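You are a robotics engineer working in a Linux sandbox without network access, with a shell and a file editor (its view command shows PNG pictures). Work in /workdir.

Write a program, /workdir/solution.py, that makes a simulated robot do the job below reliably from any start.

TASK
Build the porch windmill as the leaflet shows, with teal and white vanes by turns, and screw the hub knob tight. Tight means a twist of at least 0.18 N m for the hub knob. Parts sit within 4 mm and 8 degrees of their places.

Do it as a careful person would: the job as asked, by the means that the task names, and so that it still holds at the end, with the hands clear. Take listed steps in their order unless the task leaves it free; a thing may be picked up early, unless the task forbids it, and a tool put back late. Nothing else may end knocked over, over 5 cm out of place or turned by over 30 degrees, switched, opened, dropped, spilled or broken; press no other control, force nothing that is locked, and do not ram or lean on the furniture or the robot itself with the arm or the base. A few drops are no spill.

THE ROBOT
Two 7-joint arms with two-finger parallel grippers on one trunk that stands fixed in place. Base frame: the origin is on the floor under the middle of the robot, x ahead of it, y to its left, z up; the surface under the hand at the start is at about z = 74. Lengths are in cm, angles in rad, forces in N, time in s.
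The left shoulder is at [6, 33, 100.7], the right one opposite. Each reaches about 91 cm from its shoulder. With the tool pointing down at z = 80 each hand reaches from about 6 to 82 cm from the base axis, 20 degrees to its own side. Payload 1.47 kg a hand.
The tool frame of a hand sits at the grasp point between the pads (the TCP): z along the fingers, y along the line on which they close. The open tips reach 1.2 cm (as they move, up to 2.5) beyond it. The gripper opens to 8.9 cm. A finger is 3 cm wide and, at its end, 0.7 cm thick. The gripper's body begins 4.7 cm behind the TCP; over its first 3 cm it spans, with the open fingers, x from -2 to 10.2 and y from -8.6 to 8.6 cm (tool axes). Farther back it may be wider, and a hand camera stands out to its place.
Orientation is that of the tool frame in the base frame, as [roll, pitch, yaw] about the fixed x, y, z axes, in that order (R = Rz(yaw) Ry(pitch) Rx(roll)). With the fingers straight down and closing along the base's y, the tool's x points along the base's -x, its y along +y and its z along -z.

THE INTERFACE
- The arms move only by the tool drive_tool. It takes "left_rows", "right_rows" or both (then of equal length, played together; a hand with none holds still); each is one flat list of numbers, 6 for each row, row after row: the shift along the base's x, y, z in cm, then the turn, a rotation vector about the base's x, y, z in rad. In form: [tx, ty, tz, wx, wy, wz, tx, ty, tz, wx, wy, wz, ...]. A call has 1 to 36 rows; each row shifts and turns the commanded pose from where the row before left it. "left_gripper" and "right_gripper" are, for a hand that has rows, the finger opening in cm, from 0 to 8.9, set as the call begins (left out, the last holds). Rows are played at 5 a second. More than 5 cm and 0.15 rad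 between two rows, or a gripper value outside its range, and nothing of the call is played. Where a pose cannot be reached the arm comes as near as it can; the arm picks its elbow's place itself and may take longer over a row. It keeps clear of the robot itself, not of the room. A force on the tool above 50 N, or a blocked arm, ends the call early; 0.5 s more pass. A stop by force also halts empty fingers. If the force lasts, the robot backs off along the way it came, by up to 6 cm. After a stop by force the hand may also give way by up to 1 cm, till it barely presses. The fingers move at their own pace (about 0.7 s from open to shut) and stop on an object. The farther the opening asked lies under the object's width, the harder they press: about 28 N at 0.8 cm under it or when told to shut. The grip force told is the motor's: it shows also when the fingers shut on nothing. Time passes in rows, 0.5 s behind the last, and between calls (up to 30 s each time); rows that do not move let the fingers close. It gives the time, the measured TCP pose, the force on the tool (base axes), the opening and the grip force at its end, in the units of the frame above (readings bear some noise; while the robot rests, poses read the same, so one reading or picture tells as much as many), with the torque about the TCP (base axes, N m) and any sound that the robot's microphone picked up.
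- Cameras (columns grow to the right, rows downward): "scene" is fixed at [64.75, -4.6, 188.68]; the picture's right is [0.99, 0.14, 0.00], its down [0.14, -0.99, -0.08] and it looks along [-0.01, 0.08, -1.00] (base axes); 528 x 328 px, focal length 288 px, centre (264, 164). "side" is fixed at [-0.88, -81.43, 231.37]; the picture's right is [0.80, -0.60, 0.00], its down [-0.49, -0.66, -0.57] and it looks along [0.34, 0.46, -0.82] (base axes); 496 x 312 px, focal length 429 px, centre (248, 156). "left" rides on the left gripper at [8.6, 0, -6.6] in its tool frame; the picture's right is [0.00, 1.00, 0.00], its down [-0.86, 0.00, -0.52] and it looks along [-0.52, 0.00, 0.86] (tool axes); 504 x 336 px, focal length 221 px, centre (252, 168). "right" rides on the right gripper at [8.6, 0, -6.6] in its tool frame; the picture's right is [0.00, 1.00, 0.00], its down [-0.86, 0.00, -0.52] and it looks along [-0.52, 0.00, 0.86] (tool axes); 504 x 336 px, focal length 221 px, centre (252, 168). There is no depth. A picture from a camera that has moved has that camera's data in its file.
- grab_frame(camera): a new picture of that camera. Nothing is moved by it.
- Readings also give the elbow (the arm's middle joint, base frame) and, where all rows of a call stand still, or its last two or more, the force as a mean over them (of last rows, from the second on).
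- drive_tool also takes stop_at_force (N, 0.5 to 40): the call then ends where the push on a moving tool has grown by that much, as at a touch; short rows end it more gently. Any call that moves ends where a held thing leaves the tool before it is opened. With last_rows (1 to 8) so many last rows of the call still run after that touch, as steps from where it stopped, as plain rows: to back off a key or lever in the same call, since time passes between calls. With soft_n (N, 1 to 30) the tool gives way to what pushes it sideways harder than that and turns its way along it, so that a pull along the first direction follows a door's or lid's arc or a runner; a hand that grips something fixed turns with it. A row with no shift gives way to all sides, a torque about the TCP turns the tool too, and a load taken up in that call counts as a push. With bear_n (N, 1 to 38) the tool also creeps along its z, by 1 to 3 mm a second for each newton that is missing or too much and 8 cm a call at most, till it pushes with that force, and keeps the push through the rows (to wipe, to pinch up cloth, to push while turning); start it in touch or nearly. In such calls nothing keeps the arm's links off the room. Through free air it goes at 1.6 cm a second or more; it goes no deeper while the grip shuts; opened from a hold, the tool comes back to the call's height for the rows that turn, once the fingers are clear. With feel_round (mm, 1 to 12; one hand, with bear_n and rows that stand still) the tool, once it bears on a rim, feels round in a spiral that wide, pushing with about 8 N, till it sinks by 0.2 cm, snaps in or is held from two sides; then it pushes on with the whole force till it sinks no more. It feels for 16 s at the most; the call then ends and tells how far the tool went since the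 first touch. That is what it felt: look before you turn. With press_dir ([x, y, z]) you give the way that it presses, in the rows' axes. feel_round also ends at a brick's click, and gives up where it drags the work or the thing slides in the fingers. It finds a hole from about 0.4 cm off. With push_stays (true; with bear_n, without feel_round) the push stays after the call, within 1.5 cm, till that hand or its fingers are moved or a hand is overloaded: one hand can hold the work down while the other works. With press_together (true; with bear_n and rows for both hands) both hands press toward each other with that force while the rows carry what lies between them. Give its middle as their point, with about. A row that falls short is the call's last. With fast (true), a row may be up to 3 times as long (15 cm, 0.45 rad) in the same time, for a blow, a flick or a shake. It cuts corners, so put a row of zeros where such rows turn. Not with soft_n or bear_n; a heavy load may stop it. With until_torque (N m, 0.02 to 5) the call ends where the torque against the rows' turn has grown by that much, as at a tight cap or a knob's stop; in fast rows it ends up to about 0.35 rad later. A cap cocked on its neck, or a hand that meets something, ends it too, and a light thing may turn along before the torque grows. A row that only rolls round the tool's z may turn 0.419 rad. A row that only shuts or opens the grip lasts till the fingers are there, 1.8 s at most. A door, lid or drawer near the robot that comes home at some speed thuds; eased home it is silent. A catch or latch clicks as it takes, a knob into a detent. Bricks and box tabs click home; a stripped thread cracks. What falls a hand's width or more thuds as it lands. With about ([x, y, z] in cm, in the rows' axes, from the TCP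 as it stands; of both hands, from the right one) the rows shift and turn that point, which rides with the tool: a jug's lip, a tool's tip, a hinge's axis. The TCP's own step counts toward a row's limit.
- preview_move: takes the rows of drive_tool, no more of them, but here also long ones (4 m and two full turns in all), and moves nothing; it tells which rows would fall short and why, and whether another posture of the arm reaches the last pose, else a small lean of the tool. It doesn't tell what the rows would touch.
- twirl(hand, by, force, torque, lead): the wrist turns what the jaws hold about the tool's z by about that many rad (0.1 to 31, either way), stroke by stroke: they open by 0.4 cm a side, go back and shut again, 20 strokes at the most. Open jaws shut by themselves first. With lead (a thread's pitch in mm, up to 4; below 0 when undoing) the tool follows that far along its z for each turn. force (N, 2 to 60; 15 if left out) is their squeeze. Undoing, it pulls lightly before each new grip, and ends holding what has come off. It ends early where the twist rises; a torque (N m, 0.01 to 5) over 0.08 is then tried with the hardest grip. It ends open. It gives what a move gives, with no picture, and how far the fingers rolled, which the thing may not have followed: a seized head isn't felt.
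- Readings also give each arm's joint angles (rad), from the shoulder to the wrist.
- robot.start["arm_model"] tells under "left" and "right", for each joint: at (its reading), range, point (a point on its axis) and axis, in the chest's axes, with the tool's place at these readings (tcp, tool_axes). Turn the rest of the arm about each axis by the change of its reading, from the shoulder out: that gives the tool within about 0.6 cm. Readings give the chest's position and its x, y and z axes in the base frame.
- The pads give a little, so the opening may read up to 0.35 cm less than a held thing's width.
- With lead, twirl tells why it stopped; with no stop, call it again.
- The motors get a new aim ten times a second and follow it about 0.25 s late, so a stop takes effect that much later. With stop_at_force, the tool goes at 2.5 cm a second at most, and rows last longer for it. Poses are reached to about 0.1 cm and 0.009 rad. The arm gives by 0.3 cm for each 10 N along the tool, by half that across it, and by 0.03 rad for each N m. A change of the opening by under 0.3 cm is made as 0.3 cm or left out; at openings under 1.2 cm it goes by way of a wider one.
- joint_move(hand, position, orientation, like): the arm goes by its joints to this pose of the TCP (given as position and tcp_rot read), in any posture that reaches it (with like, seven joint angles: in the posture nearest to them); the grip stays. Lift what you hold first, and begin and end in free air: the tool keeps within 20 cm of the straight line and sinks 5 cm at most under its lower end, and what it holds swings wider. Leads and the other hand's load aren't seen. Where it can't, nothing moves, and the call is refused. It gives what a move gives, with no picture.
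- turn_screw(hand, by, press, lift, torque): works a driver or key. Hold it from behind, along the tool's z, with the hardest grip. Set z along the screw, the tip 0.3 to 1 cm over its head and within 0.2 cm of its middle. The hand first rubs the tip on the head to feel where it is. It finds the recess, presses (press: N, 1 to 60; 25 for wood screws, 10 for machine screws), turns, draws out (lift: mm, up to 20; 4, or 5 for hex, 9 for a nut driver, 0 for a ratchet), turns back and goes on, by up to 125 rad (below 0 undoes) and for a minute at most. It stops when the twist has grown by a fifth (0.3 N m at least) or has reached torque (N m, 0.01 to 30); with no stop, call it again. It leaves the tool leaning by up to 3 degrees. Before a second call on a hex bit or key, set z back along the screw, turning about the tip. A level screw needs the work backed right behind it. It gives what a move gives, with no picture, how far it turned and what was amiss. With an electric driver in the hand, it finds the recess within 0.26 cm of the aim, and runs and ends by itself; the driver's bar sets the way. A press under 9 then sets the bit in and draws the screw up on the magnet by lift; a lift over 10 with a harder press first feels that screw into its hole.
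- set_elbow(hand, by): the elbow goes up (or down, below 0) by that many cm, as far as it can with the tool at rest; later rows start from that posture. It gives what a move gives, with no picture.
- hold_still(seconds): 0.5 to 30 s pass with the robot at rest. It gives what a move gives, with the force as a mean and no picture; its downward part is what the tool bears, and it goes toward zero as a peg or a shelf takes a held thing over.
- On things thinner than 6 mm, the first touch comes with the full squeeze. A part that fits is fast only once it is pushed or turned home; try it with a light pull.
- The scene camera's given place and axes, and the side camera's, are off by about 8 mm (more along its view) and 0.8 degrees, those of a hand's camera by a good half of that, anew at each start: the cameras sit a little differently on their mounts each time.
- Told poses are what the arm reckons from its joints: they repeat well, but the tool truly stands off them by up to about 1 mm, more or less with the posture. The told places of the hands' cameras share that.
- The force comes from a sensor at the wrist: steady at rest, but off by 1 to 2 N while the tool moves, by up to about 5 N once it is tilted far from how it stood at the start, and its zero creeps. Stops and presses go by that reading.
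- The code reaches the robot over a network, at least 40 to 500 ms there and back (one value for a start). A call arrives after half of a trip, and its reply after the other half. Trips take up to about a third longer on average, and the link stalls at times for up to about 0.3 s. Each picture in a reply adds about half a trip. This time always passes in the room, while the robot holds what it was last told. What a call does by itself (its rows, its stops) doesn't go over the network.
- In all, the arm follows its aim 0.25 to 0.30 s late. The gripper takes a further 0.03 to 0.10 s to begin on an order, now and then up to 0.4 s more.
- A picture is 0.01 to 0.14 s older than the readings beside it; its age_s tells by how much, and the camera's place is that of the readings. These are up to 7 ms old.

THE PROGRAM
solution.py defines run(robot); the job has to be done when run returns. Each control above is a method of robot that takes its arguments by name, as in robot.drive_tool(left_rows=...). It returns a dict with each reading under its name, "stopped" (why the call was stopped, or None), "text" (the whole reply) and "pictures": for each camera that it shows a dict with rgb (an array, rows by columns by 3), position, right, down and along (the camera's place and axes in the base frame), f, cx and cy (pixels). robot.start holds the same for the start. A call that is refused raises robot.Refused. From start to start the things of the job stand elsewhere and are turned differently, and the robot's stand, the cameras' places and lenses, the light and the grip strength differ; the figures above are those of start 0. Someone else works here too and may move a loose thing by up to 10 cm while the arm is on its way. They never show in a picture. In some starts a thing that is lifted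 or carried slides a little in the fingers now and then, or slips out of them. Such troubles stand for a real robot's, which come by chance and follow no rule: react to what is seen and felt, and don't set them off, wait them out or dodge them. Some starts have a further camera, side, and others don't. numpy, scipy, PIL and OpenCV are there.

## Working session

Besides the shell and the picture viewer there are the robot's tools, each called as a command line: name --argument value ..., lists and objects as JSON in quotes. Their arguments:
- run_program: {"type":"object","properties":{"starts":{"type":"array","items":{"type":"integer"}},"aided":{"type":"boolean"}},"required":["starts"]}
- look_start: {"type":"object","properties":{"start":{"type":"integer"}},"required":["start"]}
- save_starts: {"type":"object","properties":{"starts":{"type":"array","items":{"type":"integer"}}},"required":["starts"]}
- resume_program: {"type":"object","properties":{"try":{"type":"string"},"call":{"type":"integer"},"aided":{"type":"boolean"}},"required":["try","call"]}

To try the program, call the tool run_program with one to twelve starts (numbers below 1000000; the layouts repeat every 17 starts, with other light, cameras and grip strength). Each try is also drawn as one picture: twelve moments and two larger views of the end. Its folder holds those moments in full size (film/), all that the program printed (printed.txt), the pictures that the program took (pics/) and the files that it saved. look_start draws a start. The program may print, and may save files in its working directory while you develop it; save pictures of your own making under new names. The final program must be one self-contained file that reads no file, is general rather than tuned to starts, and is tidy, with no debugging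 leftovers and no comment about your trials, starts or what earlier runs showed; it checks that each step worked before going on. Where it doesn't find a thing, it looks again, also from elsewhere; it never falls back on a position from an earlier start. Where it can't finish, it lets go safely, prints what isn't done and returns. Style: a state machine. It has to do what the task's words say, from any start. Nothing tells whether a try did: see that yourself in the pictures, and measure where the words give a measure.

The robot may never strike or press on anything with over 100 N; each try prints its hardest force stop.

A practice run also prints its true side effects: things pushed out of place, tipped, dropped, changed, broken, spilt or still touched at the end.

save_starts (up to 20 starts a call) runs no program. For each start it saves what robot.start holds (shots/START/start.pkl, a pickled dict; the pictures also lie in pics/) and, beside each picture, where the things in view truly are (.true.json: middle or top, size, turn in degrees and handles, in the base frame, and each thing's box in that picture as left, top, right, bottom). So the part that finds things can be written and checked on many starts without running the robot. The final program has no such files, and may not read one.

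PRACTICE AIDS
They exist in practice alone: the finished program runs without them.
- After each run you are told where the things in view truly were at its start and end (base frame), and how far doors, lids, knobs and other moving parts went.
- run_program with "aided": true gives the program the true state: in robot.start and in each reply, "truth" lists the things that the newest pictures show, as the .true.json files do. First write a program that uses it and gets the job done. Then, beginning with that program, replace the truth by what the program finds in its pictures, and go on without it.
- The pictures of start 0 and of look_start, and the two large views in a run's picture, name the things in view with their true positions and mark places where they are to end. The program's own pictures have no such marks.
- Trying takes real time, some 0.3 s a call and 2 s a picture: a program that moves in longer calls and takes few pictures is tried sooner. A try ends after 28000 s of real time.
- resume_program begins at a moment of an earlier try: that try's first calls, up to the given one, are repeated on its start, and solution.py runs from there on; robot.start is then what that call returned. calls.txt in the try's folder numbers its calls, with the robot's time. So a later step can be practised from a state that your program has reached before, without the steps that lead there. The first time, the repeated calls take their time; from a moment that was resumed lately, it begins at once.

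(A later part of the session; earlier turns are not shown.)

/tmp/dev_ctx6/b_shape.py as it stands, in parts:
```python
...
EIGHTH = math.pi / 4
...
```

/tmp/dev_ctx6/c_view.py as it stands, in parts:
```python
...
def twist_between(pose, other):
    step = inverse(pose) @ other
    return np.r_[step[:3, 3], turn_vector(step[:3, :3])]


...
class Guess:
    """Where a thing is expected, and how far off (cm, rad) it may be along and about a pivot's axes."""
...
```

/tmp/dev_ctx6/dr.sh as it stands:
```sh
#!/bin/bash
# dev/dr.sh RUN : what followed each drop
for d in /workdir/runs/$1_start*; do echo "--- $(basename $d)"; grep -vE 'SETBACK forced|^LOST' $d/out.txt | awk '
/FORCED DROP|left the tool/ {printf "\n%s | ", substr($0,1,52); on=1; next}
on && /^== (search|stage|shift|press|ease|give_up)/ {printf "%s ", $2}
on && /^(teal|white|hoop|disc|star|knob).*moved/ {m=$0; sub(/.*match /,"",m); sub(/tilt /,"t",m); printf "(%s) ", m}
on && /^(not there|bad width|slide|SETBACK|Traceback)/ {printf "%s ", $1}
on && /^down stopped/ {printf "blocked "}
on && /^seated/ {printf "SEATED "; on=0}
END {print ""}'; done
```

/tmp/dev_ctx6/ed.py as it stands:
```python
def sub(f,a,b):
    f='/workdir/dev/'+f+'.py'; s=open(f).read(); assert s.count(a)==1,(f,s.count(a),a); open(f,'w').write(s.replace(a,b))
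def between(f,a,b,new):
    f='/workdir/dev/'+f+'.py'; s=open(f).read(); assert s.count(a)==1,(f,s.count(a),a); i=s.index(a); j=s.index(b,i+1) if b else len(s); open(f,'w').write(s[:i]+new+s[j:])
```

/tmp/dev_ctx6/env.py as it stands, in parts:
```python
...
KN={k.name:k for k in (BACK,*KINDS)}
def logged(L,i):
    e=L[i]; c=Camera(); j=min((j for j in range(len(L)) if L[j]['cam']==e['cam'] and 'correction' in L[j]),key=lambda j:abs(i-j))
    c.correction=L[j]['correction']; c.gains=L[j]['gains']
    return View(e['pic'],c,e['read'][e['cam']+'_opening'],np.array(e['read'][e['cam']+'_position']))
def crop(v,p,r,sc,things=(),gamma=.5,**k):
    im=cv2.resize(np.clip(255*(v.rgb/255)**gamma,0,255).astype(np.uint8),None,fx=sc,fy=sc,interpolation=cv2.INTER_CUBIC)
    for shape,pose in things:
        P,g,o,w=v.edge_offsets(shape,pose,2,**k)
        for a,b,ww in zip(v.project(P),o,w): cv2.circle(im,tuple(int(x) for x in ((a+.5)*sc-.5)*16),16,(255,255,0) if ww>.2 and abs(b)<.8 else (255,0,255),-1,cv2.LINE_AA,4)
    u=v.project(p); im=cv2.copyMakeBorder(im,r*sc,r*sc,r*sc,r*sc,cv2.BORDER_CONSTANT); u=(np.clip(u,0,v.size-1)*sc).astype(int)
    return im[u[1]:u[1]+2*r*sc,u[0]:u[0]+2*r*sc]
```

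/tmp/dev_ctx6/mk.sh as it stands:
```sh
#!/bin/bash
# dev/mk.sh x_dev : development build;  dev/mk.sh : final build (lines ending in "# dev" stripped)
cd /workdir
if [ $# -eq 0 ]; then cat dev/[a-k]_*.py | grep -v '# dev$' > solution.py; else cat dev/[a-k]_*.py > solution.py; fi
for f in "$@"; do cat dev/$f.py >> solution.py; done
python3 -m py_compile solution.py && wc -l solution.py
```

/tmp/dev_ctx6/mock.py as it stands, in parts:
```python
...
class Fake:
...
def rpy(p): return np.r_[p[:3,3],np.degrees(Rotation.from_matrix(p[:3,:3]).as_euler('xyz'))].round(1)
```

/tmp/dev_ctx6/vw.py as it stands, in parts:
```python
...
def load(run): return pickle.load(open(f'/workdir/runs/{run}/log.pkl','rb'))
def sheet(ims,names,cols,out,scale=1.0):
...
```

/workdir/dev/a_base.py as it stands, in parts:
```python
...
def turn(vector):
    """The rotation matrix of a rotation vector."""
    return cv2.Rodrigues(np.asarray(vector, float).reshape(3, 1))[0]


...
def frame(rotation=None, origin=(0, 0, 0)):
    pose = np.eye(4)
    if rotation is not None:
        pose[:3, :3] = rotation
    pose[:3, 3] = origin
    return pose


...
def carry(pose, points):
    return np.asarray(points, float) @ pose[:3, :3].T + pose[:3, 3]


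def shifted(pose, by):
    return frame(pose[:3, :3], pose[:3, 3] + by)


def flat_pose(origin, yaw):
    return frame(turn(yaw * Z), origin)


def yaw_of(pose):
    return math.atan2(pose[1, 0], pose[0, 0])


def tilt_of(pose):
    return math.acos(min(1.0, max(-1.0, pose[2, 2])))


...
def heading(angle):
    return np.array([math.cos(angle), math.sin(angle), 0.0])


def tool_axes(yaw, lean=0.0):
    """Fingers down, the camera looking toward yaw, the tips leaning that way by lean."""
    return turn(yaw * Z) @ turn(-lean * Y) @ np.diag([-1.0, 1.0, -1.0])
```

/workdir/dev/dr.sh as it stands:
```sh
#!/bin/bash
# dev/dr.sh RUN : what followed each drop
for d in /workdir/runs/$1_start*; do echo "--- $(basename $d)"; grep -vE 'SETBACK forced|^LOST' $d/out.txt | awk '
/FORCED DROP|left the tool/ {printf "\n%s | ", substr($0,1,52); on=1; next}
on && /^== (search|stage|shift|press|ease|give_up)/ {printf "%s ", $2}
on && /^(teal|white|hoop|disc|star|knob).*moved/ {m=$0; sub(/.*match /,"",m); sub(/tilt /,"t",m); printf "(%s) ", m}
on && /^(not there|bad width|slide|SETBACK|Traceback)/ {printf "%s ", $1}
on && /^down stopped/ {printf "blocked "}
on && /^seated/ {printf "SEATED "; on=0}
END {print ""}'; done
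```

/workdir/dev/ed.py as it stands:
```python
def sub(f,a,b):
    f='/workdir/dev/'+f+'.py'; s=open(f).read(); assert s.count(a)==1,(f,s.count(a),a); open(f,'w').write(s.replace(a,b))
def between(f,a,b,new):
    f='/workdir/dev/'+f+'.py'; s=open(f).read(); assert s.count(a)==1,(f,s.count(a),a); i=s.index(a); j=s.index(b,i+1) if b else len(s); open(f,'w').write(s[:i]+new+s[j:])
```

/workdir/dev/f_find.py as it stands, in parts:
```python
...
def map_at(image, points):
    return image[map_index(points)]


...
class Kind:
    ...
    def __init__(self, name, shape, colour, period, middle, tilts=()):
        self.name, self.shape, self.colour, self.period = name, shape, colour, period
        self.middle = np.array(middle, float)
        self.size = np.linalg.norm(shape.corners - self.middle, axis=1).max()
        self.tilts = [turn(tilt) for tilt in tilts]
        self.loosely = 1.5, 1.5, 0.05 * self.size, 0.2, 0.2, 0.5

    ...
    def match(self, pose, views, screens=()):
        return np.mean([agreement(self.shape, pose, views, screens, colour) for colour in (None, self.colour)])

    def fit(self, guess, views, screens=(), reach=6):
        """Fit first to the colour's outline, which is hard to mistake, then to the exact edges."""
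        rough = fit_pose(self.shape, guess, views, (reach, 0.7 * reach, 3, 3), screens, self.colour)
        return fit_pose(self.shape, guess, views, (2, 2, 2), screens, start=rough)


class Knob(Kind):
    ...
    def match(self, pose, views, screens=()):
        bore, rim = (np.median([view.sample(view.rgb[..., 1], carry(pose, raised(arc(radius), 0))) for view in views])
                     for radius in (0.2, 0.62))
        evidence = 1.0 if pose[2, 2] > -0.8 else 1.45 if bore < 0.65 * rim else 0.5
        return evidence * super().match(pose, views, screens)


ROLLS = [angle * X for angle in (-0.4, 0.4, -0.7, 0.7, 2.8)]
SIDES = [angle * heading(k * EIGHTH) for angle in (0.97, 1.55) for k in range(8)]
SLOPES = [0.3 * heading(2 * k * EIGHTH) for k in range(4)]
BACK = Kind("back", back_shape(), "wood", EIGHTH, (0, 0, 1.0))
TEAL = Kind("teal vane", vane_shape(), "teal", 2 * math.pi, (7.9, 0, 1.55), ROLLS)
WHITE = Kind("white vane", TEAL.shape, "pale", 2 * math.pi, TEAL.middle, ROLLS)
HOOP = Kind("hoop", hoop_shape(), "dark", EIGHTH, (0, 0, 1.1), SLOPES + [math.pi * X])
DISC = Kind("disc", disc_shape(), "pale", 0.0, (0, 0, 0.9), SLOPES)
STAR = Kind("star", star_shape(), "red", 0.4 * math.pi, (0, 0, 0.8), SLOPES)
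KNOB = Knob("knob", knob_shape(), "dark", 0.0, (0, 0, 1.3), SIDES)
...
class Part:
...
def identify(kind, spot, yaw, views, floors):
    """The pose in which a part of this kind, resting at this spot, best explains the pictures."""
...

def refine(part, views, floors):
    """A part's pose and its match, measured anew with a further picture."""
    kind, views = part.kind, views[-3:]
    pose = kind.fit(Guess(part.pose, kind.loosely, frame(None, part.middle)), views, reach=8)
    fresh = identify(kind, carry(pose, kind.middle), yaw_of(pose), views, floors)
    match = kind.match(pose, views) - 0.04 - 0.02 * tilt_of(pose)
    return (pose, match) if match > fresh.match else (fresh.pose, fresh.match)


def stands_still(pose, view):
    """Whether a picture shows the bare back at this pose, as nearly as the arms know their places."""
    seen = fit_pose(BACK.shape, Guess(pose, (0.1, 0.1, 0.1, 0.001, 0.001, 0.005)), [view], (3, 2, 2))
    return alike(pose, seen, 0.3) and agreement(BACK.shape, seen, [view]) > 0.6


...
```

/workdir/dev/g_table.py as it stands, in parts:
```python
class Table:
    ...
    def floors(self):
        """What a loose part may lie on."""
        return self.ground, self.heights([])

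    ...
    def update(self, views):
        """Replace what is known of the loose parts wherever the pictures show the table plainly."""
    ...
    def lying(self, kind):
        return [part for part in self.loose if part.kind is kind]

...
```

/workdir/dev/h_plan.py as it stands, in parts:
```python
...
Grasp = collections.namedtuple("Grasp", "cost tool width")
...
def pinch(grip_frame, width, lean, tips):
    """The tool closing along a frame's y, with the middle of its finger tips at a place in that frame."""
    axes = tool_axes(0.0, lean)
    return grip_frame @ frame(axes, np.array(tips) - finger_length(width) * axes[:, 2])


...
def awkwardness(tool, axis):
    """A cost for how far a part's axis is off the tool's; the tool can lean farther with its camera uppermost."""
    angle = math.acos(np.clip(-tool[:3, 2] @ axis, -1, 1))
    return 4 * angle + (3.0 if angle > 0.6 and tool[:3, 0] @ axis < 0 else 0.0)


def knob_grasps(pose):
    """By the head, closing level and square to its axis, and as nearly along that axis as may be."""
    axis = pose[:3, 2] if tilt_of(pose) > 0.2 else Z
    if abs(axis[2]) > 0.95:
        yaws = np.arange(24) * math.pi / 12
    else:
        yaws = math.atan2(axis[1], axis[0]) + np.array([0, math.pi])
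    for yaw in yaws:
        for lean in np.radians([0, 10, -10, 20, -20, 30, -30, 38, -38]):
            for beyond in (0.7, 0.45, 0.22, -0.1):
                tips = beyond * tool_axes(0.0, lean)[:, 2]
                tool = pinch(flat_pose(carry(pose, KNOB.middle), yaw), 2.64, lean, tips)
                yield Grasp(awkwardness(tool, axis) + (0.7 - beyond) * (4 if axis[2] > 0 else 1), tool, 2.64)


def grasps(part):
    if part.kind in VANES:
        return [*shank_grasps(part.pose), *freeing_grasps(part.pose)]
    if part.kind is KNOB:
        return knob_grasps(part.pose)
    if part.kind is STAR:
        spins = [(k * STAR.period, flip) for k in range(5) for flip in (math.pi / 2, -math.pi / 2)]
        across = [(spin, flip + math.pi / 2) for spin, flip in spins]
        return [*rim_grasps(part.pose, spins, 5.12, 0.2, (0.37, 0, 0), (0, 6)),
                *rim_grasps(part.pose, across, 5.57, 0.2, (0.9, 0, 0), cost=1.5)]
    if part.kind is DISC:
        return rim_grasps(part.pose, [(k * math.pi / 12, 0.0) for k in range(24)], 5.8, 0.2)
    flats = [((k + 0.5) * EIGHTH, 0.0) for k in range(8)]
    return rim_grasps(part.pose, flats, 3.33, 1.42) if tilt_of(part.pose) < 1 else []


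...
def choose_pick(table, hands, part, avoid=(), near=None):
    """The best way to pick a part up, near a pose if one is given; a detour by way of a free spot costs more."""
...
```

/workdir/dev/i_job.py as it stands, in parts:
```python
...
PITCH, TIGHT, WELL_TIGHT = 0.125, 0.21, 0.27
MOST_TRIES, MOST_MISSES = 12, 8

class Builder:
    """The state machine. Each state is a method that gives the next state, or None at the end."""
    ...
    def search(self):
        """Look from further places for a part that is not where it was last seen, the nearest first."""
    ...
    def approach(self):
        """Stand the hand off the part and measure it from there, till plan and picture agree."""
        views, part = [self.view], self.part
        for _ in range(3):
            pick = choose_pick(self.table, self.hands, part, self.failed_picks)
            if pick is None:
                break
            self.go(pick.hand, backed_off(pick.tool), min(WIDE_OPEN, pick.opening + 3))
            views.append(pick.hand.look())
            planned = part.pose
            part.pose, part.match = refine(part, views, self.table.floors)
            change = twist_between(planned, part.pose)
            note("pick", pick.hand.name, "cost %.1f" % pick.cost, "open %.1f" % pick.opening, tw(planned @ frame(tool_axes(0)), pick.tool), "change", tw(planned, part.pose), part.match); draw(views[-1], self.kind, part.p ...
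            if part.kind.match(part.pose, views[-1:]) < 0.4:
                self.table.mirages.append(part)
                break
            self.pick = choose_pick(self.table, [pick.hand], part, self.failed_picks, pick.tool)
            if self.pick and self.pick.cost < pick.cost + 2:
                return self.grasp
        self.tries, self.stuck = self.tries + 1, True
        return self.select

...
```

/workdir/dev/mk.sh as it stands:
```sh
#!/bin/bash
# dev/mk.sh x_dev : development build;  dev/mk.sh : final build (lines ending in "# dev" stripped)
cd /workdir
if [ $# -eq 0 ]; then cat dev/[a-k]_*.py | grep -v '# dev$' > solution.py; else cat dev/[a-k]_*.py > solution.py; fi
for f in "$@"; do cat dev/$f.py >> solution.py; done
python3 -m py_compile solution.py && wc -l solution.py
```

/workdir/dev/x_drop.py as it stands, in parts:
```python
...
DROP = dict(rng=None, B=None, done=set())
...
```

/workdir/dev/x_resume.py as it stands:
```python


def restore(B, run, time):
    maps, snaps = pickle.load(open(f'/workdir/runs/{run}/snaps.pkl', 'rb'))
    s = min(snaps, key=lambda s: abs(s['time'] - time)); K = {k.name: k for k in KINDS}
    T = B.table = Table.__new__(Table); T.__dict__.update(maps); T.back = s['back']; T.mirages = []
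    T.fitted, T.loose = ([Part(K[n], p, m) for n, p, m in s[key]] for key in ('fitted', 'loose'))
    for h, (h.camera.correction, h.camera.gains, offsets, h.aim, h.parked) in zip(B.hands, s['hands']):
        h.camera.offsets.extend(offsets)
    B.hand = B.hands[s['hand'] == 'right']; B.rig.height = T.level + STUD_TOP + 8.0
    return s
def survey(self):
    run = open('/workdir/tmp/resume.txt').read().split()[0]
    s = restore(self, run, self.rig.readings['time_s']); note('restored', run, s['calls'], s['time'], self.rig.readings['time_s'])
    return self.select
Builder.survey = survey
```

run_program --starts '[102,103,104,105,108,111,114]' --aided true

```text
start 102: the program ran to its end; ended at 1453 s after 813 calls; force stops 0; side effects: none; picture: runs/028_start102/film.png
truly, at the start (base frame, cm): windmill back middle [63.5, 2.1, 78.7], turned -90.0 degrees; windmill vane middle [55.6, 22.1, 76.3], turned 0.0 degrees; windmill vane middle [73.3, 20.5, 76.3], turned -31.0 degrees; windmill vane middle [55.7, 31.8, 76.3], turned 0.0 degrees; windmill vane middle [71.7, 31.7, 76.3], turned 0.0 degrees; windmill vane middle [55.7, 41.5, 76.3], turned 0.0 degrees; windmill vane middle [75.9, 44.4, 76.3], turned 12.0 degrees; windmill vane middle [51.3, -19.3, 76.3], turned -90.0 degrees; windmill vane middle [49.2, -39.8, 76.3], turned -65.0 degrees; spoked hoop middle [69.5, -23.0, 76.1], turned -90.0 degrees; hub disc middle [80.0, -37.5, 75.4], turned 176.0 degrees; barn star middle [67.3, -38.9, 75.3], turned 88.0 degrees; hub knob middle [58.1, -39.4, 76.0], turned 28.0 degrees; project board middle [63.5, 2.1, 74.4], turned -90.0 degrees
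truly, at the end (base frame, cm): windmill back middle [66.9, 7.5, 78.7], turned -90.0 degrees; windmill vane middle [58.8, 7.6, 77.1], turned 179.0 degrees; windmill vane middle [72.6, 13.3, 77.1], turned 46.0 degrees; windmill vane middle [72.5, 1.6, 77.1], turned -47.0 degrees; windmill vane middle [75.0, 7.5, 77.1], turned 1.0 degrees; windmill vane middle [66.7, 15.6, 77.1], turned 92.0 degrees; windmill vane middle [66.6, -0.6, 77.1], turned -93.0 degrees; windmill vane middle [61.0, 1.9, 77.1], turned -138.0 degrees; windmill vane middle [61.1, 13.2, 77.1], turned 135.0 degrees; spoked hoop middle [66.9, 7.4, 78.7], turned -90.0 degrees; hub disc middle [66.9, 7.5, 80.4], turned -121.0 degrees; barn star middle [66.7, 7.3, 81.3], turned 124.0 degrees; hub knob middle [66.9, 7.5, 82.9], turned -175.0 degrees; yellow t-shirt middle [56.7, -57.9, 77.4], its own corners (two of the hem, then the upper outer ends) [[66.4, -54.7, 74.3], [57.1, -54.4, 74.1], [49.8, -50.7, 74.4], [60.1, -67.4, 74.1]], the middle of its top edge [47.2, -62.0, 75.1], 23% lying open
setback: forced
setback: forced
setback: forced
setback: forced
setback: forced
setback: forced
setback: forced
the windmill is built; the knob took 0.32 N m

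start 103: the program ran to its end; ended at 1548 s after 846 calls; force stops 0; side effects: windmill knob on the floor; picture: runs/028_start103/film.png
truly, at the start (base frame, cm): windmill back middle [63.0, -8.0, 78.7], turned -90.0 degrees; windmill vane middle [55.0, 12.0, 76.3], turned 0.0 degrees; windmill vane middle [71.0, 12.0, 76.3], turned 0.0 degrees; windmill vane middle [55.0, 21.7, 76.3], turned 0.0 degrees; windmill vane middle [71.0, 21.7, 76.3], turned 0.0 degrees; windmill vane middle [55.0, 31.4, 76.3], turned 0.0 degrees; windmill vane middle [71.7, 33.6, 76.3], turned -52.0 degrees; windmill vane middle [51.0, -29.5, 76.3], turned -90.0 degrees; windmill vane middle [49.0, -48.6, 76.3], turned 155.0 degrees; spoked hoop middle [69.2, -33.0, 76.1], turned -90.0 degrees; hub disc middle [77.3, -47.9, 75.4], turned 37.0 degrees; barn star middle [64.0, -52.2, 75.3], turned -2.0 degrees; hub knob middle [59.0, -46.5, 76.0], turned -90.0 degrees; project board middle [63.0, -8.0, 74.4], turned -90.0 degrees
truly, at the end (base frame, cm): windmill back middle [63.0, -8.0, 78.7], turned -90.0 degrees; windmill vane middle [55.0, -8.0, 77.1], turned -179.0 degrees; windmill vane middle [57.3, -2.3, 77.1], turned 135.0 degrees; windmill vane middle [57.2, -13.7, 77.1], turned -137.0 degrees; windmill vane middle [71.1, -8.0, 77.1], turned 0.0 degrees; windmill vane middle [62.9, 0.1, 77.1], turned 92.0 degrees; windmill vane middle [63.0, -16.1, 77.1], turned -90.0 degrees; windmill vane middle [68.7, -13.7, 77.1], turned -45.0 degrees; windmill vane middle [68.7, -2.3, 77.1], turned 46.0 degrees; spoked hoop middle [63.1, -8.0, 78.7], turned -45.0 degrees; hub disc middle [63.0, -8.1, 80.4], turned 76.0 degrees; barn star middle [62.8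, -7.9, 81.3], turned 53.0 degrees; hub knob middle [-145.8, 215.8, 1.4], turned 65.0 degrees; yellow t-shirt middle [56.7, -67.9, 77.4], its own corners (two of the hem, then the upper outer ends) [[66.4, -64.7, 74.3], [57.1, -64.4, 74.1], [49.8, -60.7, 74.4], [60.1, -77.5, 74.1]], the middle of its top edge [47.2, -72.0, 75.1], 23% lying open
setback: forced
setback: forced
setback: forced
setback: the right hand did not get to its goal: joint_move was refused: it found no way there; nothing moved
setback: the right hand did not get to its goal: joint_move was refused: it found no way there; nothing moved
setback: forced
setback: forced
setback: forced
setback: forced
setback: forced
not fitted: knob; the hub knob is not known to be tight

start 104: the program ran to its end; ended at 1382 s after 812 calls; force stops 0; side effects: none; picture: runs/028_start104/film.png
truly, at the start (base frame, cm): windmill back middle [61.0, 1.9, 78.7], turned -88.0 degrees; windmill vane middle [52.3, 21.6, 76.3], turned 2.0 degrees; windmill vane middle [69.6, 21.2, 76.3], turned -22.0 degrees; windmill vane middle [52.0, 31.3, 76.3], turned 2.0 degrees; windmill vane middle [68.0, 31.9, 76.3], turned 2.0 degrees; windmill vane middle [51.6, 41.0, 76.3], turned 2.0 degrees; windmill vane middle [70.6, 45.4, 76.3], turned -131.0 degrees; windmill vane middle [49.8, -20.0, 76.3], turned -88.0 degrees; windmill vane middle [48.3, -34.5, 76.3], turned -25.0 degrees; spoked hoop middle [68.1, -22.9, 76.1], turned -88.0 degrees; hub disc middle [80.1, -37.7, 75.4], turned -43.0 degrees; barn star middle [66.2, -37.7, 75.3], turned -88.0 degrees; hub knob middle [58.3, -36.7, 76.0], turned -88.0 degrees; project board middle [61.0, 1.9, 74.4], turned -88.0 degrees
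truly, at the end (base frame, cm): windmill back middle [60.9, 2.0, 78.7], turned -88.0 degrees; windmill vane middle [60.9, -6.1, 77.1], turned -92.0 degrees; windmill vane middle [54.9, 7.5, 77.1], turned 139.0 degrees; windmill vane middle [66.6, -3.7, 77.1], turned -46.0 degrees; windmill vane middle [60.4, 10.1, 77.1], turned 95.0 degrees; windmill vane middle [69.1, 2.1, 77.1], turned 0.0 degrees; windmill vane middle [52.8, 1.6, 77.1], turned -176.0 degrees; windmill vane middle [55.2, -3.8, 77.1], turned -135.0 degrees; windmill vane middle [66.3, 8.1, 77.1], turned 50.0 degrees; spoked hoop middle [60.9, 2.0, 78.7], turned -90.0 degrees; hub disc middle [60.9, 2.0, 80.4], turned -11.0 degrees; barn star middle [60.9, 2.3, 81.3], turned -16.0 degrees; hub knob middle [60.9, 2.0, 82.9], turned 114.0 degrees; yellow t-shirt middle [56.7, -57.9, 77.4], its own corners (two of the hem, then the upper outer ends) [[66.4, -54.7, 74.3], [57.1, -54.4, 74.1], [49.8, -50.7, 74.4], [60.1, -67.4, 74.1]], the middle of its top edge [47.2, -62.0, 75.1], 23% lying open
setback: the left hand did not get to its goal: stopped in row 3 (left hand): the held thing left the tool; the commanded pose is now the measured one
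setback: forced
setback: forced
setback: forced
setback: forced
setback: forced
the windmill is built; the knob took 0.31 N m

start 105: the program ran to its end; ended at 1040 s after 575 calls; force stops 0; side effects: none; picture: runs/028_start105/film.png
truly, at the start (base frame, cm): windmill back middle [62.4, -1.4, 78.7], turned -88.0 degrees; windmill vane middle [53.8, 18.4, 76.3], turned 2.0 degrees; windmill vane middle [69.8, 18.8, 76.3], turned 2.0 degrees; windmill vane middle [53.5, 28.0, 76.3], turned 2.0 degrees; windmill vane middle [69.5, 28.5, 76.3], turned 2.0 degrees; windmill vane middle [53.2, 37.7, 76.3], turned 2.0 degrees; windmill vane middle [70.6, 41.2, 76.3], turned -85.0 degrees; windmill vane middle [47.9, -27.3, 76.3], turned 157.0 degrees; windmill vane middle [44.9, -41.3, 76.1], turned 42.0 degrees; spoked hoop middle [69.4, -26.2, 76.1], turned -88.0 degrees; hub disc middle [76.4, -40.5, 75.4], turned -88.0 degrees; barn star middle [67.1, -43.6, 75.3], turned -110.0 degrees; hub knob middle [67.7, -52.3, 75.1], turned -106.0 degrees; project board middle [62.4, -1.4, 74.4], turned -88.0 degrees
truly, at the end (base frame, cm): windmill back middle [62.4, -1.4, 78.7], turned -88.0 degrees; windmill vane middle [62.8, -9.5, 77.1], turned -87.0 degrees; windmill vane middle [68.3, -6.9, 77.1], turned -44.0 degrees; windmill vane middle [56.9, -7.3, 77.1], turned -132.0 degrees; windmill vane middle [62.2, 6.6, 77.1], turned 91.0 degrees; windmill vane middle [70.5, -1.1, 77.1], turned 3.0 degrees; windmill vane middle [54.4, -1.7, 77.1], turned -178.0 degrees; windmill vane middle [56.5, 4.1, 77.1], turned 137.0 degrees; windmill vane middle [67.9, 4.5, 77.1], turned 47.0 degrees; spoked hoop middle [62.4, -1.4, 78.7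], turned -88.0 degrees; hub disc middle [62.4, -1.3, 80.4], turned -82.0 degrees; barn star middle [63.1, -6.1, 79.2], turned -80.0 degrees; hub knob middle [67.7, -52.3, 75.1], turned -106.0 degrees; yellow t-shirt middle [56.7, -62.9, 77.4], its own corners (two of the hem, then the upper outer ends) [[66.4, -59.7, 74.3], [57.1, -59.4, 74.1], [49.8, -55.7, 74.4], [60.1, -72.4, 74.1]], the middle of its top edge [47.2, -67.0, 75.1], 23% lying open
setback: forced
setback: forced
setback: forced
not fitted: star, knob; the hub knob is not known to be tight

start 108: the program ran to its end; ended at 1205 s after 784 calls; force stops 0; side effects: none; picture: runs/028_start108/film.png
truly, at the start (base frame, cm): windmill back middle [63.0, 7.0, 78.7], turned -90.0 degrees; windmill vane middle [55.0, 27.0, 76.3], turned 0.0 degrees; windmill vane middle [71.0, 27.0, 76.3], turned 0.0 degrees; windmill vane middle [55.0, 36.7, 76.3], turned 0.0 degrees; windmill vane middle [71.0, 36.7, 76.3], turned 0.0 degrees; windmill vane middle [55.0, 46.4, 76.3], turned 0.0 degrees; windmill vane middle [71.0, 46.4, 76.3], turned 0.0 degrees; windmill vane middle [51.0, -14.5, 76.3], turned -90.0 degrees; windmill vane middle [50.6, -29.1, 76.3], turned 121.0 degrees; spoked hoop middle [69.2, -18.0, 76.1], turned -90.0 degrees; hub disc middle [79.5, -37.2, 75.3], turned 163.0 degrees; barn star middle [65.3, -35.0, 75.3], turned -2.0 degrees; hub knob middle [59.0, -31.5, 76.0], turned -90.0 degrees; project board middle [63.0, 7.0, 74.4], turned -90.0 degrees
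truly, at the end (base frame, cm): windmill back middle [63.0, 6.9, 78.7], turned -90.0 degrees; windmill vane middle [71.2, 6.9, 77.1], turned -1.0 degrees; windmill vane middle [68.6, 12.8, 77.1], turned 47.0 degrees; windmill vane middle [68.6, 1.1, 77.1], turned -47.0 degrees; windmill vane middle [62.6, 15.0, 77.1], turned 94.0 degrees; windmill vane middle [62.9, -1.2, 77.1], turned -92.0 degrees; windmill vane middle [54.9, 6.9, 77.1], turned -179.0 degrees; windmill vane middle [57.2, 1.3, 77.1], turned -137.0 degrees; windmill vane middle [57.1, 12.4, 77.1], turned 138.0 degrees; spoked hoop middle [63.0, 7.0, 78.7], turned -88.0 degrees; hub disc middle [63.0, 7.0, 80.4], turned 154.0 degrees; barn star middle [62.8, 7.1, 81.3], turned 56.0 degrees; hub knob middle [63.0, 6.9, 82.9], turned -9.0 degrees; yellow t-shirt middle [56.7, -52.9, 77.4], its own corners (two of the hem, then the upper outer ends) [[66.4, -49.7, 74.3], [57.1, -49.4, 74.1], [49.8, -45.7, 74.4], [60.1, -62.4, 74.1]], the middle of its top edge [47.2, -57.0, 75.1], 23% lying open
setback: forced
setback: forced
setback: forced
setback: forced
setback: forced
setback: forced
the windmill is built; the knob took 0.33 N m

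start 111: the program ran to its end; ended at 2228 s after 1057 calls; force stops 0; side effects: none; picture: runs/028_start111/film.png
truly, at the start (base frame, cm): windmill back middle [62.2, 8.1, 78.7], turned -90.0 degrees; windmill vane middle [54.3, 28.2, 76.3], turned 0.0 degrees; windmill vane middle [70.3, 28.1, 76.3], turned 0.0 degrees; windmill vane middle [54.3, 37.9, 76.3], turned 0.0 degrees; windmill vane middle [70.3, 37.8, 76.3], turned 0.0 degrees; windmill vane middle [54.3, 47.6, 76.3], turned 0.0 degrees; windmill vane middle [78.9, 51.7, 76.3], turned -58.0 degrees; windmill vane middle [50.9, -15.8, 76.3], turned 13.0 degrees; windmill vane middle [48.4, -35.1, 76.3], turned -87.0 degrees; spoked hoop middle [68.4, -16.9, 76.1], turned -90.0 degrees; hub disc middle [76.1, -36.3, 75.3], turned 72.0 degrees; barn star middle [65.9, -31.7, 75.3], turned -90.0 degrees; hub knob middle [59.3, -34.4, 76.0], turned 85.0 degrees; project board middle [62.2, 8.1, 74.4], turned -90.0 degrees
truly, at the end (base frame, cm): windmill back middle [60.1, 21.2, 78.7], turned -91.0 degrees; windmill vane middle [59.9, 13.2, 77.1], turned -92.0 degrees; windmill vane middle [66.0, 15.7, 77.1], turned -42.0 degrees; windmill vane middle [65.8, 27.0, 77.1], turned 46.0 degrees; windmill vane middle [60.1, 29.4, 77.1], turned 91.0 degrees; windmill vane middle [68.2, 21.4, 77.1], turned 2.0 degrees; windmill vane middle [52.0, 21.5, 77.1], turned 178.0 degrees; windmill vane middle [54.4, 26.9, 77.1], turned 136.0 degrees; windmill vane middle [54.4, 15.5, 77.1], turned -134.0 degrees; spoked hoop middle [60.1, 21.2, 78.7], turned -45.0 degrees; hub disc middle [60.1, 21.3, 80.4], turned 154.0 degrees; barn star middle [59.9, 21.4, 81.3], turned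 -127.0 degrees; hub knob middle [60.1, 21.2, 82.9], turned -78.0 degrees; yellow t-shirt middle [56.7, -52.9, 77.4], its own corners (two of the hem, then the upper outer ends) [[66.4, -49.7, 74.3], [57.1, -49.4, 74.1], [49.8, -45.7, 74.4], [60.1, -62.5, 74.1]], the middle of its top edge [47.2, -57.0, 75.1], 23% lying open
setback: forced
setback: forced
setback: forced
setback: forced
setback: forced
setback: forced
setback: forced
setback: forced
the windmill is built; the knob took 0.27 N m

start 114: the program ran to its end; ended at 1241 s after 733 calls; force stops 0; side effects: none; picture: runs/028_start114/film.png
truly, at the start (base frame, cm): windmill back middle [62.8, 2.1, 78.7], turned -90.0 degrees; windmill vane middle [55.0, 22.2, 76.3], turned 0.0 degrees; windmill vane middle [71.0, 22.1, 76.3], turned 0.0 degrees; windmill vane middle [55.1, 31.9, 76.3], turned 0.0 degrees; windmill vane middle [71.1, 31.8, 76.3], turned 0.0 degrees; windmill vane middle [55.1, 41.6, 76.3], turned 0.0 degrees; windmill vane middle [72.9, 40.6, 76.3], turned 8.0 degrees; windmill vane middle [51.3, -21.6, 76.3], turned 5.0 degrees; windmill vane middle [43.4, -38.7, 76.0], turned -157.0 degrees; spoked hoop middle [68.8, -22.9, 76.1], turned -90.0 degrees; hub disc middle [76.6, -39.9, 75.4], turned 61.0 degrees; barn star middle [67.7, -41.8, 75.3], turned 83.0 degrees; hub knob middle [58.3, -39.8, 76.0], turned 138.0 degrees; project board middle [62.8, 2.1, 74.4], turned -90.0 degrees
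truly, at the end (base frame, cm): windmill back middle [62.2, 3.5, 78.7], turned -91.0 degrees; windmill vane middle [62.1, -4.6, 77.1], turned -90.0 degrees; windmill vane middle [56.4, -2.2, 77.1], turned -135.0 degrees; windmill vane middle [68.1, 9.0, 77.1], turned 44.0 degrees; windmill vane middle [62.2, 11.6, 77.1], turned 91.0 degrees; windmill vane middle [70.3, 3.4, 77.1], turned -1.0 degrees; windmill vane middle [54.1, 3.8, 77.1], turned 178.0 degrees; windmill vane middle [67.8, -2.3, 77.1], turned -46.0 degrees; windmill vane middle [56.6, 9.4, 77.1], turned 133.0 degrees; spoked hoop middle [62.2, 3.5, 78.7], turned -91.0 degrees; hub disc middle [62.2, 3.5, 80.4], turned 101.0 degrees; barn star middle [61.9, 3.4, 81.3], turned 127.0 degrees; hub knob middle [58.1, -0.4, 78.5], turned -30.0 degrees; yellow t-shirt middle [56.7, -57.9, 77.4], its own corners (two of the hem, then the upper outer ends) [[66.4, -54.7, 74.3], [57.1, -54.4, 74.1], [49.8, -50.7, 74.4], [60.1, -67.4, 74.1]], the middle of its top edge [47.2, -62.0, 75.1], 23% lying open
setback: forced
setback: forced
setback: forced
setback: forced
setback: forced
setback: forced
setback: forced
not fitted: knob; the hub knob is not known to be tight
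```

```bash
cd /workdir
dev/dr.sh 028 | cut -c1-330; head -c 300 solution.py | head -3; tail -3 solution.py
```

```text
--- 028_start102

FORCED DROP teal vane r 17.6 z 12.3 call 54 | (0.88 t0.15) SEATED 
FORCED DROP teal vane r 27.3 z 7.9 call 198 | (0.93 t0.1) SEATED 
   !! 553.6 drive_tool ['stopped in row 4 (right han | 
FORCED DROP white vane r 15.8 z 12.5 call 321 | (0.97 t0.23) SEATED 
   !! 721.2 drive_tool ['stopped in row 3 (right han | 
FORCED DROP hoop r 11.7 z 13.0 call 415 | (0.67 t0.27) SEATED 
FORCED DROP disc r 7.1 z 11.3 call 473 | (0.93 t44.93) (0.93 t45.02) shift (1.0 t0.08) SEATED 
   !! 976.4 drive_tool ['stopped in row 9 (right han | 
FORCED DROP star r 26.6 z 7.0 call 554 | (0.97 t0.07) SEATED 
FORCED DROP knob r 8.6 z 12.2 call 613 | (0.57 t0.22) (0.53 t54.49) shift (0.58 t77.3) stage (0.92 t0.13) 
--- 028_start103

FORCED DROP teal vane r 5.2 z 12.3 call 89 | (0.86 t14.86) SEATED 
FORCED DROP teal vane r 4.7 z 12.5 call 178 | (0.73 t34.02) SEATED 
FORCED DROP white vane r 8.9 z 12.3 call 300 | (0.86 t160.87) stage (0.82 t161.83) stage SETBACK stage SETBACK stage (0.95 t0.15) SEATED 
FORCED DROP white vane r 5.5 z 12.3 call 437 | (0.81 t18.89) slide stage (0.95 t0.09) SEATED 
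FORCED DROP hoop r 0.0 z 13.1 call 522 | (0.57 t2.27) SEATED 
FORCED DROP disc r 16.4 z 11.3 call 576 | (0.97 t0.14) SEATED 
FORCED DROP star r 21.1 z 10.8 call 634 | (0.93 t0.11) SEATED 
FORCED DROP knob r 7.0 z 12.4 call 690 | search not search not search not search search not give_up 
--- 028_start104

   !! 130.0 drive_tool ['heard: thud', 'stopped in r | 
SETBACK the left hand did not get to its goal: stopp | (0.93 t0.4) SEATED 
FORCED DROP white vane r 5.2 z 12.3 call 276 | (0.74 t44.65) slide stage (0.96 t0.32) SEATED 
FORCED DROP hoop r 0.0 z 13.0 call 399 | (0.63 t2.54) SEATED 
FORCED DROP disc r 22.0 z 9.6 call 461 | (1.0 t0.1) SEATED 
FORCED DROP star r 9.1 z 11.6 call 520 | search (0.88 t55.81) slide SEATED 
FORCED DROP knob r 14.1 z 12.3 call 587 | (1.14 t179.81) stage (0.6 t62.44) stage (0.66 t83.82) stage (0.93 t0.27) 
--- 028_start105

FORCED DROP hoop r 16.4 z 13.0 call 313 | (0.73 t10.08) SEATED 
FORCED DROP disc r 0.0 z 11.1 call 367 | (0.85 t20.58) SEATED 
FORCED DROP star r 0.3 z 11.7 call 421 | not search not search not search not search not search search give_up 
--- 028_start108

FORCED DROP teal vane r 5.6 z 12.4 call 54 | (0.82 t40.86) SEATED 
FORCED DROP white vane r 14.8 z 12.4 call 195 | (0.78 t41.6) slide SEATED 
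FORCED DROP hoop r 0.0 z 13.1 call 346 | (0.54 t19.39) SEATED 
   !! 595.1 drive_tool ['stopped in row 14 (right ha | 
FORCED DROP disc r 15.2 z 11.4 call 408 | (1.0 t0.23) SEATED 
FORCED DROP star r 4.7 z 11.6 call 467 | (0.81 t0.23) SEATED 
FORCED DROP knob r 10.5 z 12.3 call 527 | (1.14 t179.82) stage (0.58 t68.93) stage (1.05 t179.85) stage (0.51 t91.9) stage (0.86 t0.12) 
--- 028_start111

FORCED DROP teal vane r 13.7 z 12.3 call 54 | (0.88 t40.42) SEATED 
FORCED DROP teal vane r 5.2 z 12.3 call 108 | (0.81 t51.79) SEATED 
FORCED DROP white vane r 5.7 z 12.4 call 246 | (0.8 t163.32) blocked (0.77 t163.03) blocked shift (0.78 t163.48) slide stage (0.92 t0.69) SEATED 
FORCED DROP white vane r 4.1 z 12.3 call 397 | (0.91 t29.05) stage (0.75 t11.17) SEATED 
FORCED DROP hoop r 7.1 z 13.1 call 599 | (0.64 t16.7) slide SEATED 
FORCED DROP disc r 9.9 z 11.4 call 658 | (0.86 t18.06) slide SEATED 
FORCED DROP star r 9.7 z 11.6 call 717 | search (0.55 t58.64) shift (0.97 t0.12) SEATED 
FORCED DROP knob r 46.5 z 7.2 call 798 | (1.13 t179.9) stage (0.58 t88.84) stage (0.56 t0.01) stage (0.56 t86.3) stage (0.84 t0.18) 
--- 028_start114

   !! 122.7 drive_tool ['heard: thud', 'stopped in r | 
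FORCED DROP teal vane r 14.3 z 12.4 call 81 | (0.88 t5.74) SEATED 
FORCED DROP white vane r 12.8 z 12.3 call 198 | shift (0.89 t15.95) SEATED 
FORCED DROP white vane r 3.5 z 12.3 call 316 | (0.6 t45.24) stage stage (0.95 t0.35) SEATED 
FORCED DROP hoop r 20.4 z 13.1 call 467 | (0.67 t0.3) SEATED 
FORCED DROP disc r 4.8 z 11.1 call 526 | (0.84 t9.63) SEATED 
FORCED DROP star r 7.5 z 11.6 call 584 | (0.91 t0.04) SEATED 
FORCED DROP knob r 0.0 z 12.3 call 643 | (0.67 t179.68) not search not search not search (0.54 t179.71) (0.82 t179.78) not give_up 
import collections
import functools
import itertools
        raise Setback('forced')
    return _travel(self, goal, grip, way)
Hand.travel = travel
```

```bash
cd /workdir && awk '/FORCED DROP star/{on=1} on{print; n++} n>24{exit}' runs/028_start105/out.txt | cut -c1-130; echo =====; awk '/FORCED DROP knob/{on=1} on{print; n++} n>30{exit}' runs/028_start114/out.txt | cut -c1-150
cat > tmp/q.py <<'EOF'
exec(open('/workdir/dev/mock.py').read())
import re
ims=[];names=[]
for run,what,at in (('028_start105','star',(63.1,-6.1,79.2)),('028_start114','knob',(58.1,-0.4,78.5))):
    L=load(run); txt=open(f'/workdir/runs/{run}/out.txt').read(); t=float(re.search(r'FORCED DROP %s.*?== recover (\S+)'%what,txt,re.S).group(1))
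    for i in [i for i,e in enumerate(L) if e['read']['time_s']>t][:4]:
        v=logged(L,i); f=L[i].get('fits',[])[-1:]; ims.append(crop(v,np.array(at),60,3,[(KN[k].shape,p) for k,p in f],gamma=.6)); names.append(str(i))
        print(i,[(x['centre'],x['tilt']) for x in L[i]['truth'] if what in x['name']])
sheet(ims,names,4,'/workdir/tmp/a.png',1.0)
EOF
python3 tmp/q.py
```

```text
FORCED DROP star r 0.3 z 11.7 call 421
SETBACK forced
== recover 751.8
LOST [62.61 -1.71 89.62]
== review 757.5
back [-0.02  0.01  0.02  0.    0.    0.02] 0.79
review [0.91 0.68 0.8  0.86 0.9  0.88 0.92 0.83 0.63 1.  ]
== select 763.5
   snap 429 10
== inspect 763.5
not there [62.69 -6.26 79.4 ]
== select 770.3
   snap 432 10
== search 770.3
== select 778.9
   snap 436 10
== inspect 778.9
not there [62.07 -6.09 81.21]
== select 786.1
   snap 439 10
== search 786.1
== select 795.4
   snap 443 10
== inspect 795.4
not there [62.7  -6.24 79.27]
=====
FORCED DROP knob r 0.0 z 12.3 call 643
SETBACK forced
== recover 1006.4
LOST [62.26  3.34 90.23]
== review 1017.4
back [0.09 0.02 0.05 0.   0.   0.02] 0.79
review [0.93 0.86 0.84 0.89 0.92 0.91 0.54 0.83 0.6  0.98 0.97]
== select 1028.5
   snap 653 11
== inspect 1028.5
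knob [58.17 -0.41 79.34] moved [-0.11 -0.07  0.9 ] match 0.67 tilt 179.68
   #151
== approach 1041.9
pick left cost 20.4 open 4.2 [ -0.01   0.89   1.16 116.58 116.23 -20.1 ] change [0.03 0.02 0.41 0.   0.03 3.3 ] 0.42
   #152
== select 1060.2
   snap 664 11
== inspect 1060.2
not there [58.21 -0.43 78.92]
== select 1072.5
   snap 670 11
== search 1072.5
== select 1096.0
   snap 677 11
== inspect 1096.0
not there [69.42  6.97 75.78]
== select 1116.0
   snap 682 11
== search 1116.0
== select 1128.8
   snap 686 11
101 [([63.1, -6.1, 79.2], 51)]
102 [([63.1, -6.1, 79.2], 51)]
103 [([63.1, -6.1, 79.2], 51)]
104 [([63.1, -6.1, 79.2], 51)]
149 [([58.1, -0.4, 78.5], 180)]
150 [([58.1, -0.4, 78.5], 180)]
151 [([58.1, -0.4, 78.5], 180)]
152 [([58.1, -0.4, 78.5], 180)]
```

View /workdir/tmp/a.png

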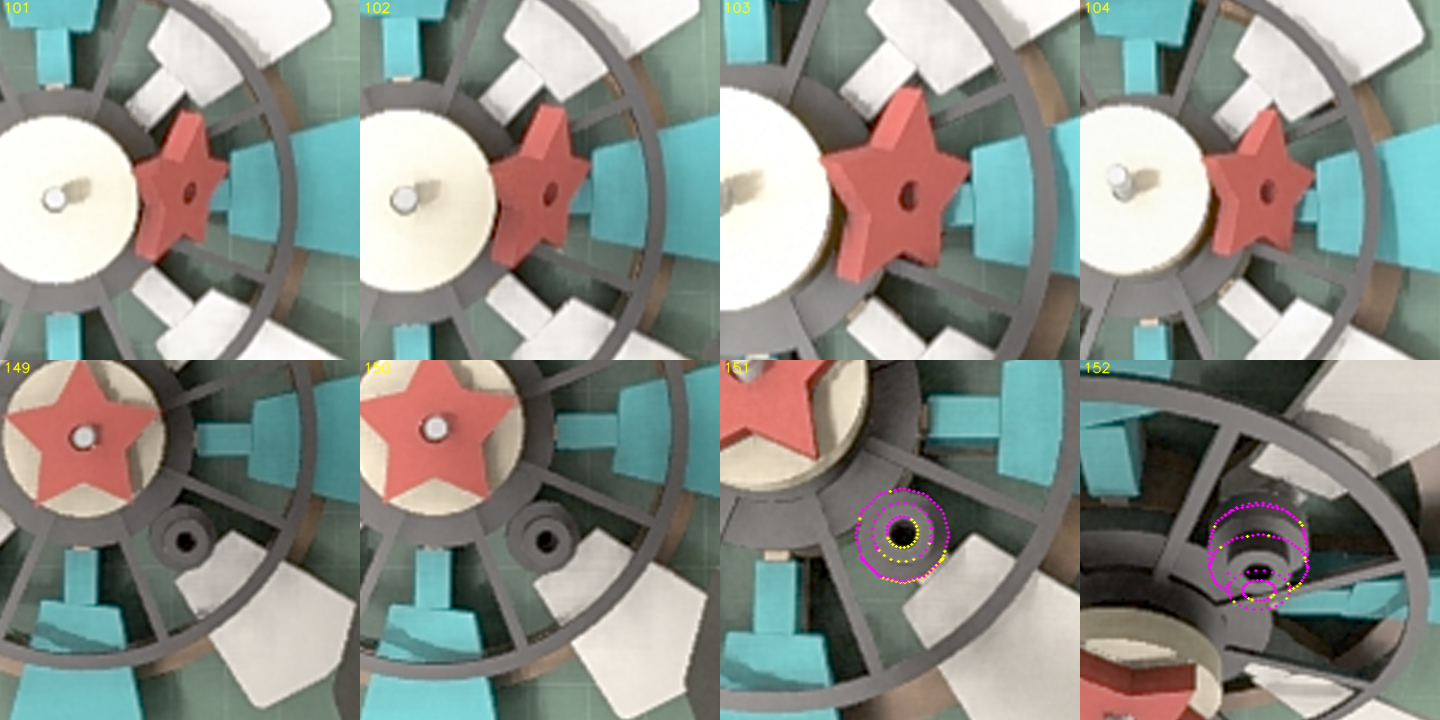

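```bash
cd /workdir && python3 - <<'EOF'
exec(open('/workdir/dev/ed.py').read())
sub('f_find', "self.tilts = [turn(tilt) for tilt in tilts]", "self.tilts = tilts")
between('f_find', 'ROLLS = [', 'BACK = Kind', '''ROLLS = [turn(angle * X) for angle in (-0.4, 0.4, -0.7, 0.7, 2.8)]
SIDES = [turn(angle * heading(k * EIGHTH)) for angle in (0.97, 1.55) for k in range(8)]
SLOPES = [turn(0.3 * heading(2 * k * EIGHTH)) for k in range(4)]
STEEPS = [turn(0.9 * heading(k * EIGHTH)) @ turn(spin * Z) for spin in (0.0, 0.42, -0.42) for k in range(8)]
''')
sub('f_find', "SLOPES + [math.pi * X])", "SLOPES)")
sub('f_find', "(0, 0, 0.9), SLOPES)", "(0, 0, 0.9), SLOPES + STEEPS[:8])")
sub('f_find', "(0, 0, 0.8), SLOPES)", "(0, 0, 0.8), SLOPES + STEEPS)")
between('f_find', 'def refine(', '\n\ndef stands_still', '''def refine(part, views, floors):
    """A part measured anew with a further picture; on the windmill it may lie nearer or farther than it seemed."""
    kind, views = part.kind, views[-3:]
    ray = part.middle - views[0].pose[:3, 3]
    aloft = part.lowest > map_at(floors[0], part.middle) + 0.3
    fits = []
    for lift in (0.0, -0.5, 0.5, -1.0, 1.0, -1.6, 1.6, -2.3) if aloft or part.match < 0.6 else (0.0,):
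        start = Part(kind, shifted(part.pose, lift * ray / ray[2]))
        pose = kind.fit(Guess(start.pose, kind.loosely, frame(None, start.middle)), views, reach=8)
        fits.append(Part(kind, pose, kind.match(pose, views) - 0.04 - 0.02 * tilt_of(pose) - 0.03 * abs(lift)))
    best = max(fits, key=lambda fit: fit.match)
    return max(identify(kind, best.middle, yaw_of(best.pose), views, floors), best, key=lambda fit: fit.match)
''')
sub('i_job', '''            planned = part.pose
            part.pose, part.match = refine(part, views, self.table.floors)
            change = twist_between(planned, part.pose)
''', '''            planned = part.pose  # dev
            seen = refine(part, views, self.table.floors)
            part.pose, part.match = seen.pose, seen.match
''')
between('h_plan', 'def knob_grasps(pose):', '\n\ndef grasps', '''def knob_grasps(pose):
    """By the head, or by the collar if that is uppermost; closing level, and as nearly along its axis as may be."""
    axis = pose[:3, 2] if tilt_of(pose) > 0.2 else Z
    if abs(axis[2]) > 0.95:
        yaws = np.arange(24) * math.pi / 12
    else:
        yaws = math.atan2(axis[1], axis[0]) + np.array([0, math.pi])
    depths = [(0.7, 2.64), (0.45, 2.64), (0.22, 2.64), (-0.1, 2.64)] + [(-0.75, 1.6)] * int(axis[2] < -0.95)
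    for yaw, lean, (beyond, width) in itertools.product(yaws, np.radians([0, 10, -10, 20, -20, 30, -30, 38, -38]), depths):
        if width > 2 or not lean:
            tips = beyond * tool_axes(0.0, lean)[:, 2]
            tool = pinch(flat_pose(carry(pose, KNOB.middle), yaw), width, lean, tips)
            yield Grasp(awkwardness(tool, axis) + (0.7 - beyond) * (4 if axis[2] > 0 else 1), tool, width)
''')
sub('i_job', 'MOST_TRIES, MOST_MISSES = 12, 8', 'MOST_TRIES, MOST_MISSES = 20, 8')
EOF
cat > tmp/q.py <<'EOF'
exec(open('/workdir/dev/mock.py').read())
exec(open('/workdir/dev/x_resume.py').read())
B=Builder(Fake(pickle.load(open('/workdir/shots/3/start.pkl','rb'))))
L=load('028_start105'); restore(B,'028_start105',763); T=B.table
for i in (101,102,103,104):
    T.loose=[p for p in T.loose if p.kind is not STAR]; t=time.time(); T.update([logged(L,i)]); print(i,[(rpy(p.pose),round(np.degrees(tilt_of(p.pose))),round(p.match,2)) for p in T.lying(STAR)],'%.1fs'%(time.time()-t))
part=T.lying(STAR)[0]; p=choose_pick(T,B.hands,part); print(p and (p.cost,p.hand.name,rpy(p.tool),p.width))
B=Builder(Fake(pickle.load(open('/workdir/shots/12/start.pkl','rb'))))
L=load('028_start114'); restore(B,'028_start114',1028); T=B.table
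part=Part(KNOB,L[151]['fits'][-1][1],.67); t=time.time(); part=refine(part,[logged(L,151),logged(L,152)],T.floors); print(part.middle,rpy(part.pose),part.match,'%.1fs'%(time.time()-t),KNOB.match(part.pose,[logged(L,152)]))
T.loose=[part]; p=choose_pick(T,B.hands,part); print(p and (p.cost,p.hand.name,rpy(p.tool),p.width))
EOF
python3 tmp/q.py
```

```text
101 [(array([ 62.9,  -5.7,  79.1,  -2.7, -50.1,  74. ]), 50, np.float64(0.84))] 3.2s
102 [(array([ 62.9,  -5.7,  78.9,  -2.7, -49.9,  74. ]), 50, np.float64(0.83))] 2.8s
103 [(array([ 62.8,  -5.7,  79.4,  50.1, -13.3,  -6.4]), 51, np.float64(0.8))] 4.6s
104 [(array([ 62.6,  -5.7,  79.6,   2.9, -50.9,  70.1]), 51, np.float64(0.8))] 4.7s
(np.float64(1.8553779477298882), 'right', array([  62.3,   -6.9,   81.8, -177.1,  -50.9,   70.1]), 5.57)
[58.21  -0.346 78.329] [  58.2   -0.5   79.6 -175.1    0.1   -0.3] 0.43447953230047254 1.6s 0.4353955168277025
(np.float64(21.998538326204905), 'right', array([ 58.2,  -0.3,  81.6, 180. ,   0. ,  30. ]), 1.6)
```

```bash
cd /workdir && dev/mk.sh x_dev x_resume && echo 028_start114 > tmp/resume.txt && head -3 runs/028_start114/calls.txt | cut -c1-150; grep -nE ' 10(1[0-9]|2[0-9])\.[0-9]' runs/028_start114/calls.txt | cut -c1-110; grep -nE ' 7(5[5-9]|6[0-5])\.[0-9]' runs/028_start105/calls.txt | cut -c1-110
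```

```text
2079 solution.py
1 3.0 s joint_move
2 4.2 s drive_tool
3 7.3 s joint_move
657:657 1010.6 s joint_move
658:658 1011.9 s drive_tool
659:659 1015.3 s joint_move
660:660 1017.4 s drive_tool
661:661 1017.5 s grab_frame
662:662 1027.2 s joint_move
663:663 1028.5 s drive_tool
664:664 1028.6 s grab_frame
434:434 755.4 s joint_move
435:435 757.5 s drive_tool
436:436 758.0 s grab_frame
437:437 762.0 s joint_move
438:438 763.5 s drive_tool
439:439 764.0 s grab_frame
```

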